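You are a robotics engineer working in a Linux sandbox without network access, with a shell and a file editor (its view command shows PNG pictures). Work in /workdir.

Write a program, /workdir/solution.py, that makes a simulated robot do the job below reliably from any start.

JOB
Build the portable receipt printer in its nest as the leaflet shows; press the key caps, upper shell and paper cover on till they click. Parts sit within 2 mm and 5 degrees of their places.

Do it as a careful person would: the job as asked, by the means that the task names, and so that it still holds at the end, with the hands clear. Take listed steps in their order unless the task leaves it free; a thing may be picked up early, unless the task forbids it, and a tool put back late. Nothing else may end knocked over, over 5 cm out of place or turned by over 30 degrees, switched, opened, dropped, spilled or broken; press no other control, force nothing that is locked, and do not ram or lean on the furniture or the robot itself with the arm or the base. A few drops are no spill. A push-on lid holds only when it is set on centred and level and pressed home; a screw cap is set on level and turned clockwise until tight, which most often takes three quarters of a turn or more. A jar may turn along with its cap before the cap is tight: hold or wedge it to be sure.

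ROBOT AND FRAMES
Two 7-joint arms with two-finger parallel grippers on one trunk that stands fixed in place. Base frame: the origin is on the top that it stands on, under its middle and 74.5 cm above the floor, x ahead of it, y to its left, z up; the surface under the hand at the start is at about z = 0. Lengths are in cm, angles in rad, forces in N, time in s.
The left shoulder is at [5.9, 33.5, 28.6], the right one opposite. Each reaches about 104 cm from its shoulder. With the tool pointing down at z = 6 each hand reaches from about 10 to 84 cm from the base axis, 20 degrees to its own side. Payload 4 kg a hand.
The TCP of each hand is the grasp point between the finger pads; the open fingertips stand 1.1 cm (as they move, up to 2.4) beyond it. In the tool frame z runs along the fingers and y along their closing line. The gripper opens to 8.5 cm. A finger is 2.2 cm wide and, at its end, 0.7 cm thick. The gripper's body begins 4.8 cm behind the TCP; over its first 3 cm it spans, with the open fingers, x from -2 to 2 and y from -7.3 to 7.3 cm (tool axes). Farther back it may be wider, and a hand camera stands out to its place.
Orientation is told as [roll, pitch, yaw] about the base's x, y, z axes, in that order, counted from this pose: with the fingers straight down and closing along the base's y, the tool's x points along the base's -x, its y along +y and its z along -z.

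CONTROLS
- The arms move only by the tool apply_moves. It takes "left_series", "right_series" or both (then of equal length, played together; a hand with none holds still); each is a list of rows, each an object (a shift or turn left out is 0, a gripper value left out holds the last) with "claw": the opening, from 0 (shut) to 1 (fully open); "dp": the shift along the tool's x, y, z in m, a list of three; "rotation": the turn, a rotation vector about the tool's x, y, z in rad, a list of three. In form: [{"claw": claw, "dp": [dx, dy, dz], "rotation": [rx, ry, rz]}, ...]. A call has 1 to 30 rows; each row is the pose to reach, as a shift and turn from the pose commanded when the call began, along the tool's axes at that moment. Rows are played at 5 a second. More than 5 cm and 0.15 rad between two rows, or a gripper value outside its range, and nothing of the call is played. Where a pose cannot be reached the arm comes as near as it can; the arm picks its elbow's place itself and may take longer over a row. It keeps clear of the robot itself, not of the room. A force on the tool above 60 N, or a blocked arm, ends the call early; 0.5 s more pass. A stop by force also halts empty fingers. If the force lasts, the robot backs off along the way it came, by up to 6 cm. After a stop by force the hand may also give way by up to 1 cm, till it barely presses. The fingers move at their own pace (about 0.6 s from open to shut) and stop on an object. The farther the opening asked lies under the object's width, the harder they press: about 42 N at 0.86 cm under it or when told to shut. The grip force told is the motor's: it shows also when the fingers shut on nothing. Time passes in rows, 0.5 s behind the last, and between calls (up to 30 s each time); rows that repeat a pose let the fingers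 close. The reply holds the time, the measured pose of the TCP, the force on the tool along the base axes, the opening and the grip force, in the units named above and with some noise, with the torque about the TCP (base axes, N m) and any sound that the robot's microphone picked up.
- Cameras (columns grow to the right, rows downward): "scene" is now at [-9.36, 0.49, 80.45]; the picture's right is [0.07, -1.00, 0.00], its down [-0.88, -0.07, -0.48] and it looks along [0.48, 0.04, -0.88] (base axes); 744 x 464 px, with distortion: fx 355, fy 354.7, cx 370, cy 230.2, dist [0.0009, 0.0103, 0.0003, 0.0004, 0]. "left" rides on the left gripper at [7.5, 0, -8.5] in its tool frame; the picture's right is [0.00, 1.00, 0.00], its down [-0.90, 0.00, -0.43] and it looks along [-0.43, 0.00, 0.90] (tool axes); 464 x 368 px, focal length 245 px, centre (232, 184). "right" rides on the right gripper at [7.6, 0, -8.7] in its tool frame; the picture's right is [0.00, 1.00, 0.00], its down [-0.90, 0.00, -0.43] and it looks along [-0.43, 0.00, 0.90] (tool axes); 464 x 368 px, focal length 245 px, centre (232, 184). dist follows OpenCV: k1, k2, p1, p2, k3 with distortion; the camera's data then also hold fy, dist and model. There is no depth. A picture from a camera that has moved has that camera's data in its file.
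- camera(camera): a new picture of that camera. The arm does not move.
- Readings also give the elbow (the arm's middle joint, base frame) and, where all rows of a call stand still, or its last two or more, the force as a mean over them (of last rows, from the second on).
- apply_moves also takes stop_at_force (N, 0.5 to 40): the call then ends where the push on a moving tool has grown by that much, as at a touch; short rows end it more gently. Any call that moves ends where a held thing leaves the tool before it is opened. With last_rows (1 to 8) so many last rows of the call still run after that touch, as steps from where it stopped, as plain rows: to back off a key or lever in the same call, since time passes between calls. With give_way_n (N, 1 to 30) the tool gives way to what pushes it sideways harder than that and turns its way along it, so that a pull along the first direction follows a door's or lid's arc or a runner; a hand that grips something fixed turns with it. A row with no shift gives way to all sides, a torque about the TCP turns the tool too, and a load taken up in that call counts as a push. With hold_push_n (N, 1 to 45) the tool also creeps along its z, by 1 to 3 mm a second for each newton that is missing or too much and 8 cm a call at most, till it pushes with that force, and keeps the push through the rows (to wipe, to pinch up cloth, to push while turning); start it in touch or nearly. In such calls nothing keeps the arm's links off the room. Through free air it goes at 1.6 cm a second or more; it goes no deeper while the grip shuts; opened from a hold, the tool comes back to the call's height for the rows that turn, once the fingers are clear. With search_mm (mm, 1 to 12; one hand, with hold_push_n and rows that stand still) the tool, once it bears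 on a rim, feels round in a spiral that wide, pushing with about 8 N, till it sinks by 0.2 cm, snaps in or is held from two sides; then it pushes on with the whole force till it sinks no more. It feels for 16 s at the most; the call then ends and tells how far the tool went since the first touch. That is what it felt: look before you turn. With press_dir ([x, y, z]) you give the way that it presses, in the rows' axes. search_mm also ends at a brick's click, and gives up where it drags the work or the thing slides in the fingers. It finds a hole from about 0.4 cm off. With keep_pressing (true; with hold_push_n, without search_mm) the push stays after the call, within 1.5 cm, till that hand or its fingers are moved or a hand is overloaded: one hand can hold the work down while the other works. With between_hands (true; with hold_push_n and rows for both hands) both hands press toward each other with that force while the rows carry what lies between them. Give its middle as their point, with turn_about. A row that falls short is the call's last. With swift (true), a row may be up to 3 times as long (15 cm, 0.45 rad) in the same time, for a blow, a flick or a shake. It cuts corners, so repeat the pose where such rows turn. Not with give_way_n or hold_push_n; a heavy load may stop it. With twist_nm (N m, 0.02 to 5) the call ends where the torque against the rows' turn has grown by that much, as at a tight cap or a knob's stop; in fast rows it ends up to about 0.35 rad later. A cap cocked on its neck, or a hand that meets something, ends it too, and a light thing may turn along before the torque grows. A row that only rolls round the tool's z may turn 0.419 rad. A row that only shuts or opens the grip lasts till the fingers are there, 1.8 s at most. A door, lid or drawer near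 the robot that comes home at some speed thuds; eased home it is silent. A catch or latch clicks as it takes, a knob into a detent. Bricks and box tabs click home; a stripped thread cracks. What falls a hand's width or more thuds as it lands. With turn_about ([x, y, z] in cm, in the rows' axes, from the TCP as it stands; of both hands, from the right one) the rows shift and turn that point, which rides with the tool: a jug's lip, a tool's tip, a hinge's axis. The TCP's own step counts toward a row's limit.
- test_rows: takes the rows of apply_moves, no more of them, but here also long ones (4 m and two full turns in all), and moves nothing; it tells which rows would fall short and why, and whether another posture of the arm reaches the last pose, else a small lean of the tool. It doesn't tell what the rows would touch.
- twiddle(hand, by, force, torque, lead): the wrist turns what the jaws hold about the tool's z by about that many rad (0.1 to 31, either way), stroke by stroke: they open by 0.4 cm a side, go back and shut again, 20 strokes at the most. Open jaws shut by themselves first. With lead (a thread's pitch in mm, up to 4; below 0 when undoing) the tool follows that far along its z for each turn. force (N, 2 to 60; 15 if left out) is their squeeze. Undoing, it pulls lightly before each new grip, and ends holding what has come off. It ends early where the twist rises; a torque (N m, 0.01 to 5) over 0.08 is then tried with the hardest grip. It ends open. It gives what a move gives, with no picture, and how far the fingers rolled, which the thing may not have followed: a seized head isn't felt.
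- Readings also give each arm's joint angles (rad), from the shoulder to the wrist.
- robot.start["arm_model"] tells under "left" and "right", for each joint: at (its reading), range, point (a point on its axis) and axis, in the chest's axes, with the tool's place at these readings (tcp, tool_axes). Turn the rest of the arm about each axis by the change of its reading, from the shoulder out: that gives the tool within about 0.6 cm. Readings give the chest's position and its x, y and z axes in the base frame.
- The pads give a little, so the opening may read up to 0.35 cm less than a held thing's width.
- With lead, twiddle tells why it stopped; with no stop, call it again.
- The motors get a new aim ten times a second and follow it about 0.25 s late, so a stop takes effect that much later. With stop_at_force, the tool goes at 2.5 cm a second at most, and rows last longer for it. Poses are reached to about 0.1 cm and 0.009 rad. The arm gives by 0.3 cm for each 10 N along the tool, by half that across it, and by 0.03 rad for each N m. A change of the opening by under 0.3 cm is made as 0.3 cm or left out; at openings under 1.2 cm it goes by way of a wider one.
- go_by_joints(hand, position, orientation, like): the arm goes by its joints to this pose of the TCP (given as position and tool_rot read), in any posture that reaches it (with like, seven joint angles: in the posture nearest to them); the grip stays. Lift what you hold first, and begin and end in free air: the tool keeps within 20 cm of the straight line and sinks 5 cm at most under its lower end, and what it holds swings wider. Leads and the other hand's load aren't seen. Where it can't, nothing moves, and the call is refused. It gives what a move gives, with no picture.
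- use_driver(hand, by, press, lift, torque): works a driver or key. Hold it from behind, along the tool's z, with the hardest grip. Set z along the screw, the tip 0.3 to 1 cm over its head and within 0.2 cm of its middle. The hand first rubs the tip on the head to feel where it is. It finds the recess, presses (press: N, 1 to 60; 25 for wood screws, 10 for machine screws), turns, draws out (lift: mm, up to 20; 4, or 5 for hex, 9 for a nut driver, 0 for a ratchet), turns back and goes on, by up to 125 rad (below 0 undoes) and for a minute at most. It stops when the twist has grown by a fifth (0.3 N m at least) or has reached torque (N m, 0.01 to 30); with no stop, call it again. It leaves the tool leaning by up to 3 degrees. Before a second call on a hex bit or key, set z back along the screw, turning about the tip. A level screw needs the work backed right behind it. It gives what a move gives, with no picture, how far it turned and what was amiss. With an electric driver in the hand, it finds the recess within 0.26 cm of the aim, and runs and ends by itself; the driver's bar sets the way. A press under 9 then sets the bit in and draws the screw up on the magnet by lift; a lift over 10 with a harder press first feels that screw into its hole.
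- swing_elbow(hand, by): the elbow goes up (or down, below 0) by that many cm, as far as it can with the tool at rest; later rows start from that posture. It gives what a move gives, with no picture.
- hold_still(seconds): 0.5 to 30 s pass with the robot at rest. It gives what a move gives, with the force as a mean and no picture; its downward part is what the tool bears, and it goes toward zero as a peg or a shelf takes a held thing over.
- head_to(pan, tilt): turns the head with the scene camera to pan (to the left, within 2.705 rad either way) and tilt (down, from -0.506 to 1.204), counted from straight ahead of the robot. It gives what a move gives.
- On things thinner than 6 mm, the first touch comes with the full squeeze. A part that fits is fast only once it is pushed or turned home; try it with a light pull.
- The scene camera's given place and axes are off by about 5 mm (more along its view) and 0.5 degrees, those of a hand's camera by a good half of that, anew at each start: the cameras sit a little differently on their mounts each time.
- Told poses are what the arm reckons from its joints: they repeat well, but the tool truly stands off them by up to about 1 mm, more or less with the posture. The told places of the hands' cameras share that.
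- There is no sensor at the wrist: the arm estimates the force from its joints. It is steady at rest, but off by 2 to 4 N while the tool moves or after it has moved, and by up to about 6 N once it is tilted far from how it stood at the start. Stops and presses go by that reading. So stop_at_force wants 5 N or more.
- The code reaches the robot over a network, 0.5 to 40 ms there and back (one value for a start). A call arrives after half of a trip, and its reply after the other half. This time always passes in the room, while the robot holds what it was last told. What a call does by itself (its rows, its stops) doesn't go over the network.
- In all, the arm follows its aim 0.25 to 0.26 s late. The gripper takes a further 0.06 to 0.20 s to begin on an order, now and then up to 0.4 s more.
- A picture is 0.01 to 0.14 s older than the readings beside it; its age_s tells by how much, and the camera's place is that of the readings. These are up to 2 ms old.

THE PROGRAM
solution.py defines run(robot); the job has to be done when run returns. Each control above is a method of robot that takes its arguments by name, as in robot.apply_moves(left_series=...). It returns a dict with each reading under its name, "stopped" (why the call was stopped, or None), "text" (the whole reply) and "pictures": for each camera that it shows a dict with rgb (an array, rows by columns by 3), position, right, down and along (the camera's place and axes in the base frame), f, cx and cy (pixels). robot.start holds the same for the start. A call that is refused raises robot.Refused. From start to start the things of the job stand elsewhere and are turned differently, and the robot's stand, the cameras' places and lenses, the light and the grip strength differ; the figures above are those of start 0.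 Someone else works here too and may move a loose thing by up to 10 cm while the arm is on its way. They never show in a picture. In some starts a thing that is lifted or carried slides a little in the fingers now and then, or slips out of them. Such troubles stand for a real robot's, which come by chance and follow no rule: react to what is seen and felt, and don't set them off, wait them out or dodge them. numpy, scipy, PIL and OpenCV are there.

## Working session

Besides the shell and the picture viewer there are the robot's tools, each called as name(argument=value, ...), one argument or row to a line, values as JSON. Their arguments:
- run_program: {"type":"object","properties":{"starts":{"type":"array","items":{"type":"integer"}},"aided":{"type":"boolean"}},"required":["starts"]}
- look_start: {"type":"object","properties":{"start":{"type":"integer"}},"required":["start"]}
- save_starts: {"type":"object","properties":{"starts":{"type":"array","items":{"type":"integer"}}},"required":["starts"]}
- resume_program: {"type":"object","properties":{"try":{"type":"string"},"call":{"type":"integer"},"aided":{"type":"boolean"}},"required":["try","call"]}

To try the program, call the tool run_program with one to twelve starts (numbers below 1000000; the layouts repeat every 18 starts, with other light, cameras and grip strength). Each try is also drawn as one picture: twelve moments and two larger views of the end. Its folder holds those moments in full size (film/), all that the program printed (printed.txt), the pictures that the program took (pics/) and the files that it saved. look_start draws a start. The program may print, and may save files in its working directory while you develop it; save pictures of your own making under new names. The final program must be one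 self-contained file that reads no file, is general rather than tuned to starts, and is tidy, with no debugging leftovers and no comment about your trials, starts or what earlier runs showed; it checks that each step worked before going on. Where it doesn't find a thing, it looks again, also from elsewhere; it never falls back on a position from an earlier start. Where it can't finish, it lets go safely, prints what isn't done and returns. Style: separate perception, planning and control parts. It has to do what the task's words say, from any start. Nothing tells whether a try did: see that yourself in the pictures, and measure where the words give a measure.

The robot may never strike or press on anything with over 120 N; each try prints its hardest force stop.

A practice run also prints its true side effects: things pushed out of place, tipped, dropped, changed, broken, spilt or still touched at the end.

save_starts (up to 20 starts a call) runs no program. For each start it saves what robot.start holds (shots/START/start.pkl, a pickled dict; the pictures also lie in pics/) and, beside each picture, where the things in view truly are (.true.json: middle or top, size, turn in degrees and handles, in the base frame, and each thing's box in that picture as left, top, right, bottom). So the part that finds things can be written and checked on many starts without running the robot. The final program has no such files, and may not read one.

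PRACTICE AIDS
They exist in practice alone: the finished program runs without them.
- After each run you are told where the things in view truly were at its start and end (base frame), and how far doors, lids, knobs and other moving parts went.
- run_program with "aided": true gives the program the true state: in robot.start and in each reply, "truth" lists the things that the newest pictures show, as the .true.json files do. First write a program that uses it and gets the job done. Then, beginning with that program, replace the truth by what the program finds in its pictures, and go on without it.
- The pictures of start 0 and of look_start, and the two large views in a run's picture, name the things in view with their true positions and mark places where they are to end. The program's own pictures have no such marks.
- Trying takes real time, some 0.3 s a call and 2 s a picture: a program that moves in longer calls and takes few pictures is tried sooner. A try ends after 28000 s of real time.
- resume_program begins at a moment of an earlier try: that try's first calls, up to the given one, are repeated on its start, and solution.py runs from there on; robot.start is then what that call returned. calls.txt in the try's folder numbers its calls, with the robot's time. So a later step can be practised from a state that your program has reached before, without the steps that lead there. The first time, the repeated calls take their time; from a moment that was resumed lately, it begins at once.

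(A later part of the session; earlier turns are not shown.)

View /tmp/ends.png

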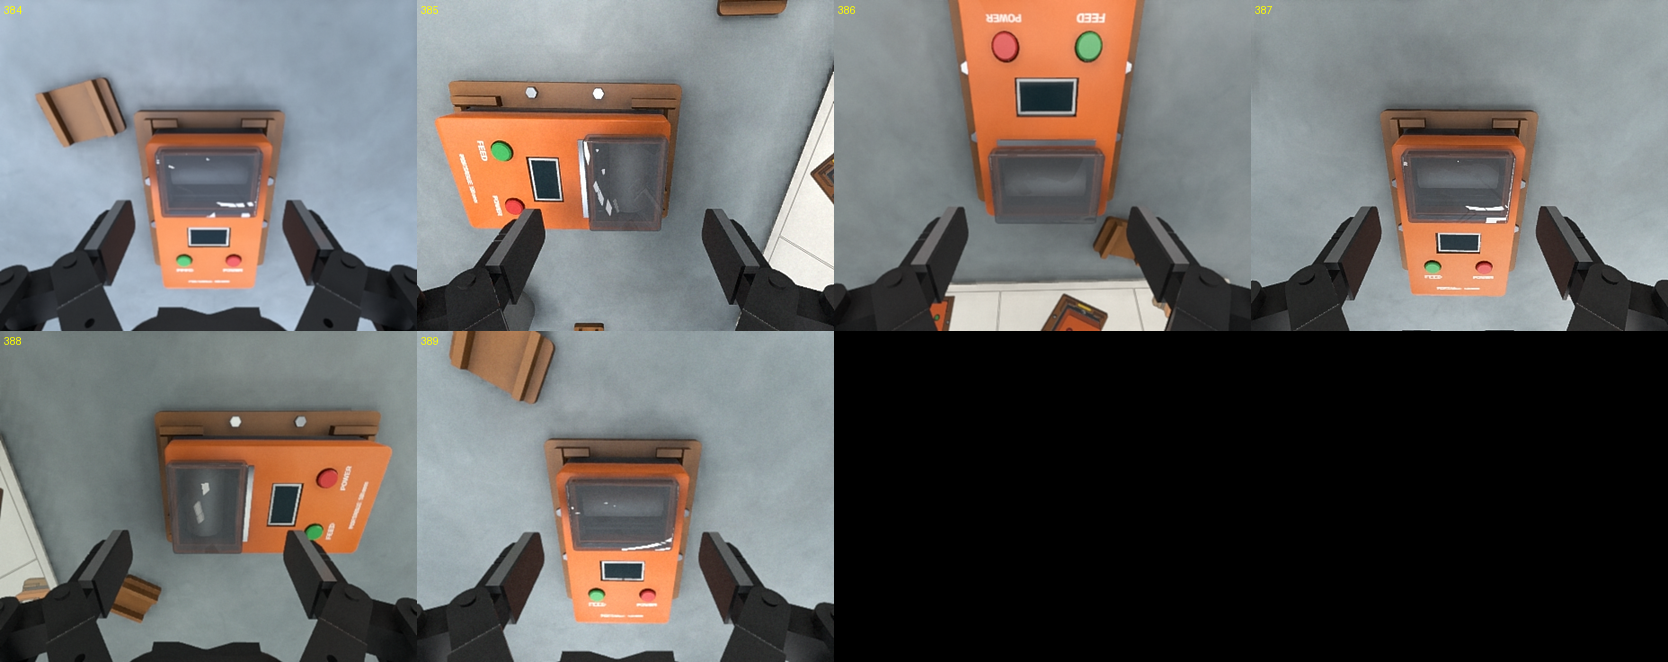

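View /tmp/a373.png

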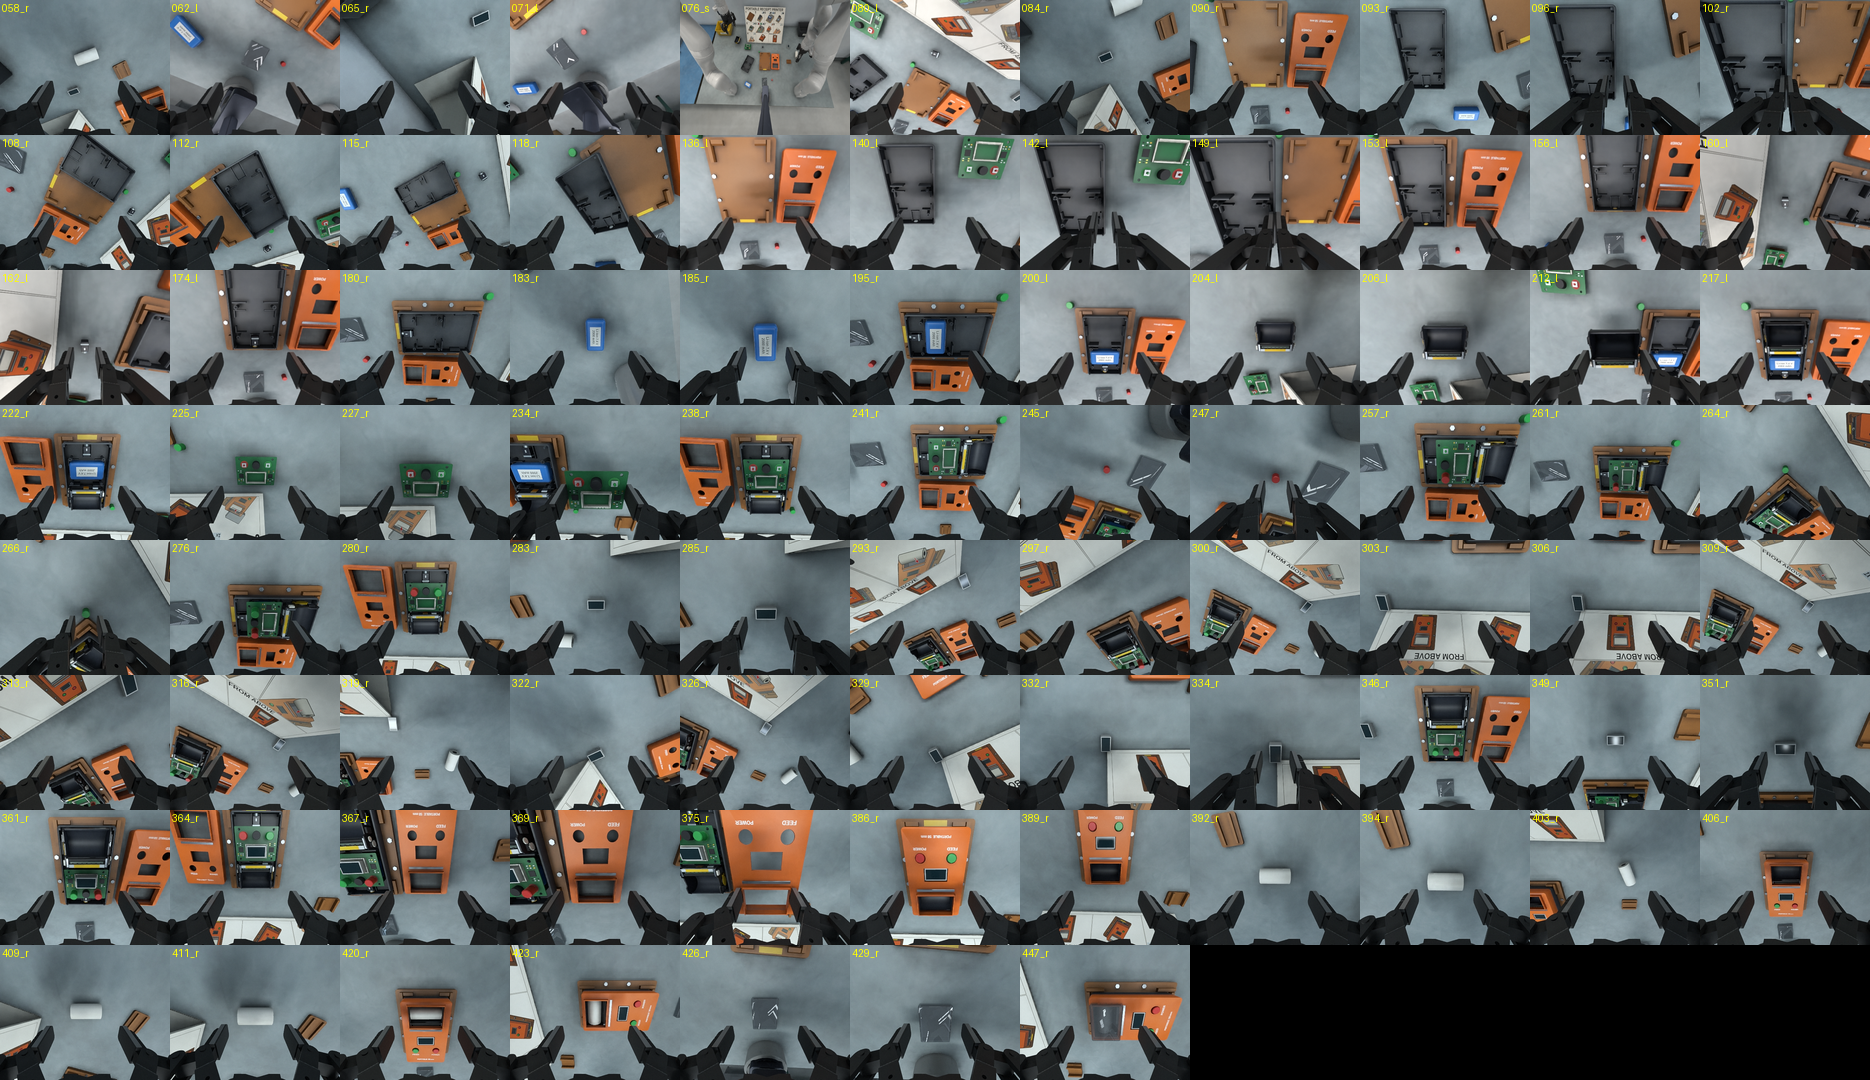

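View /tmp/a383.png

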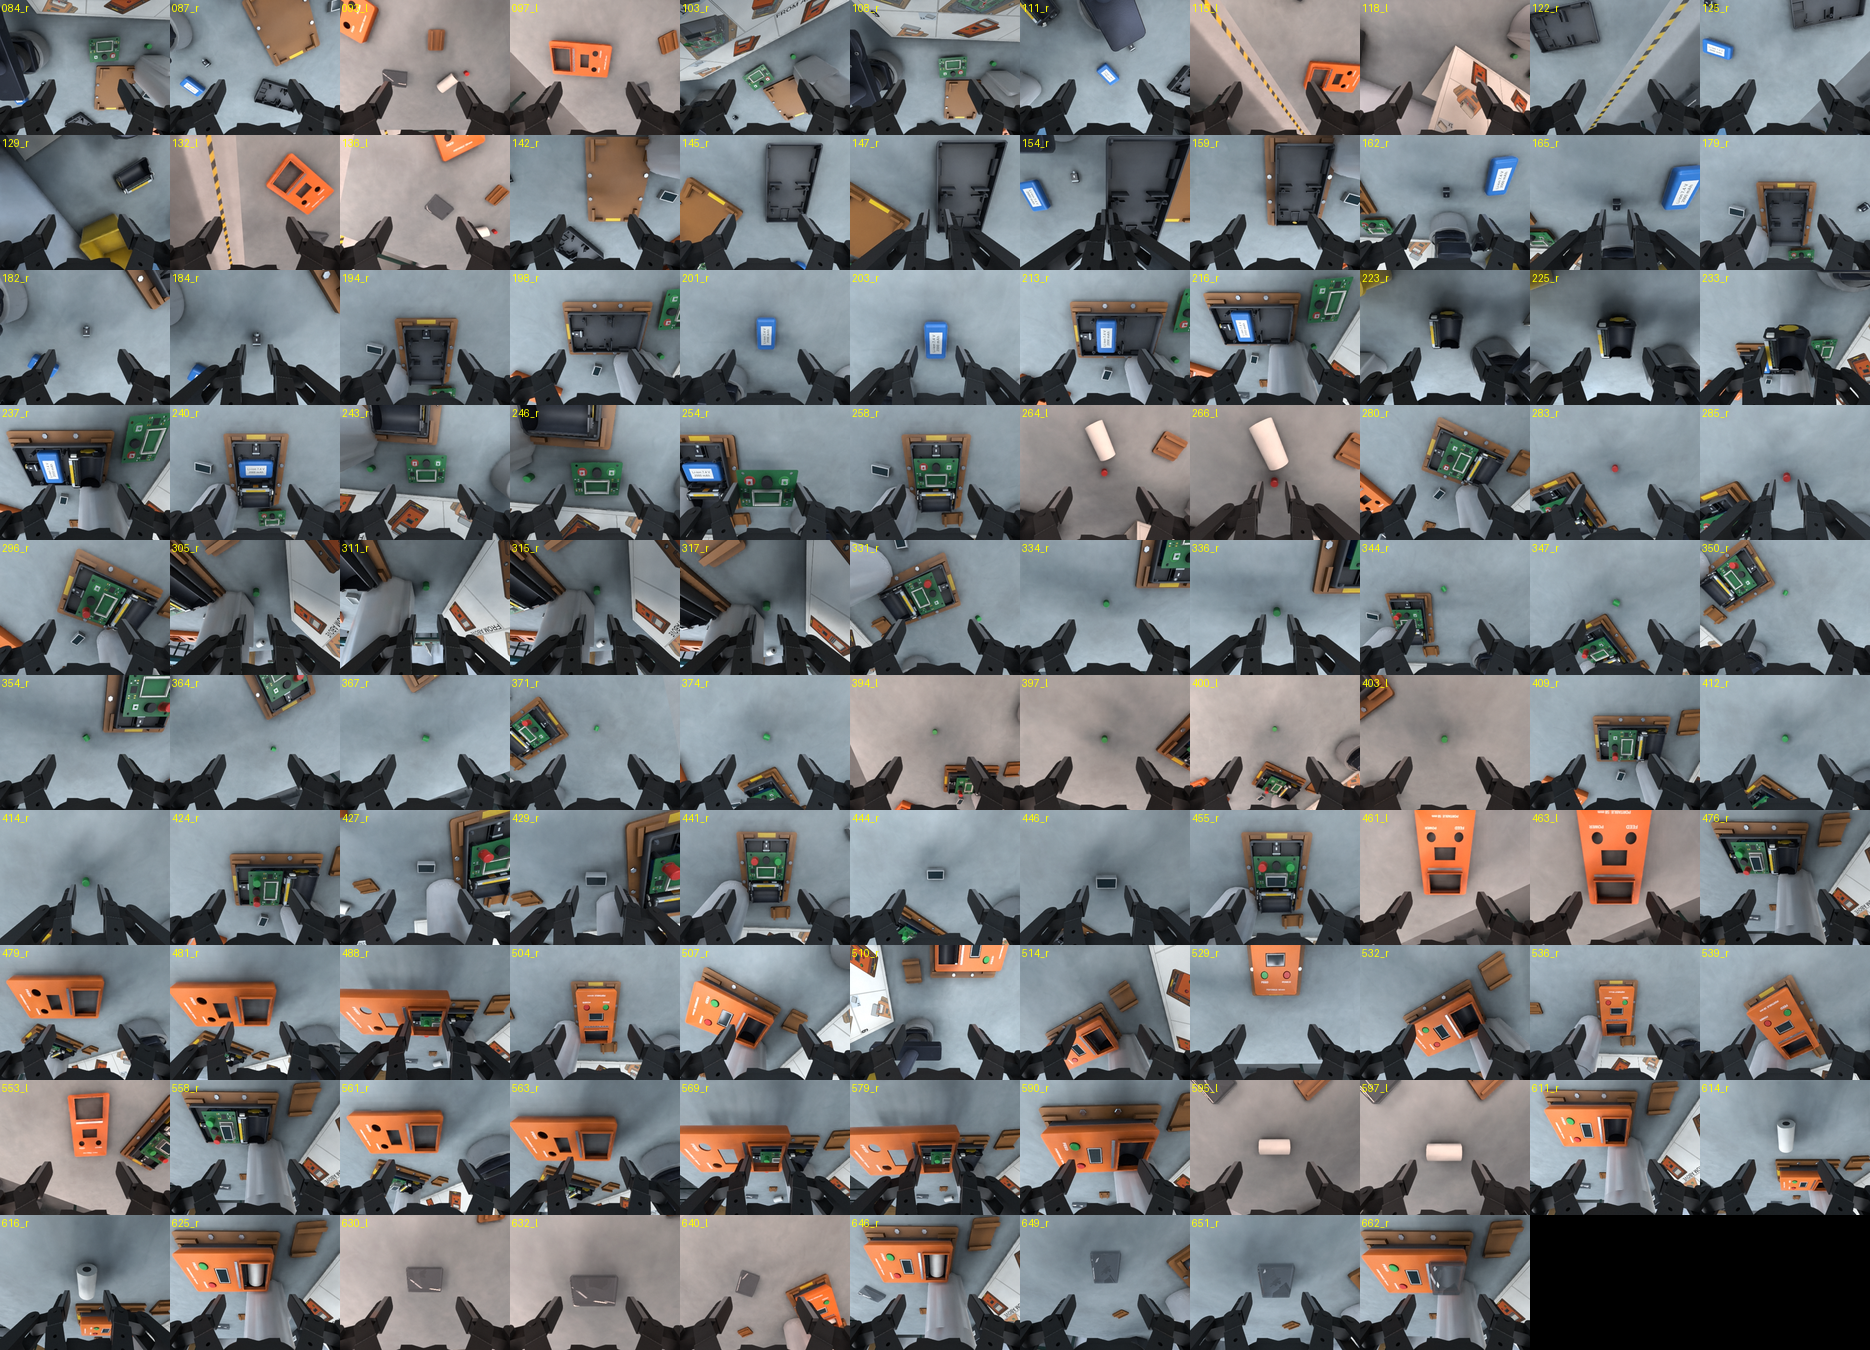

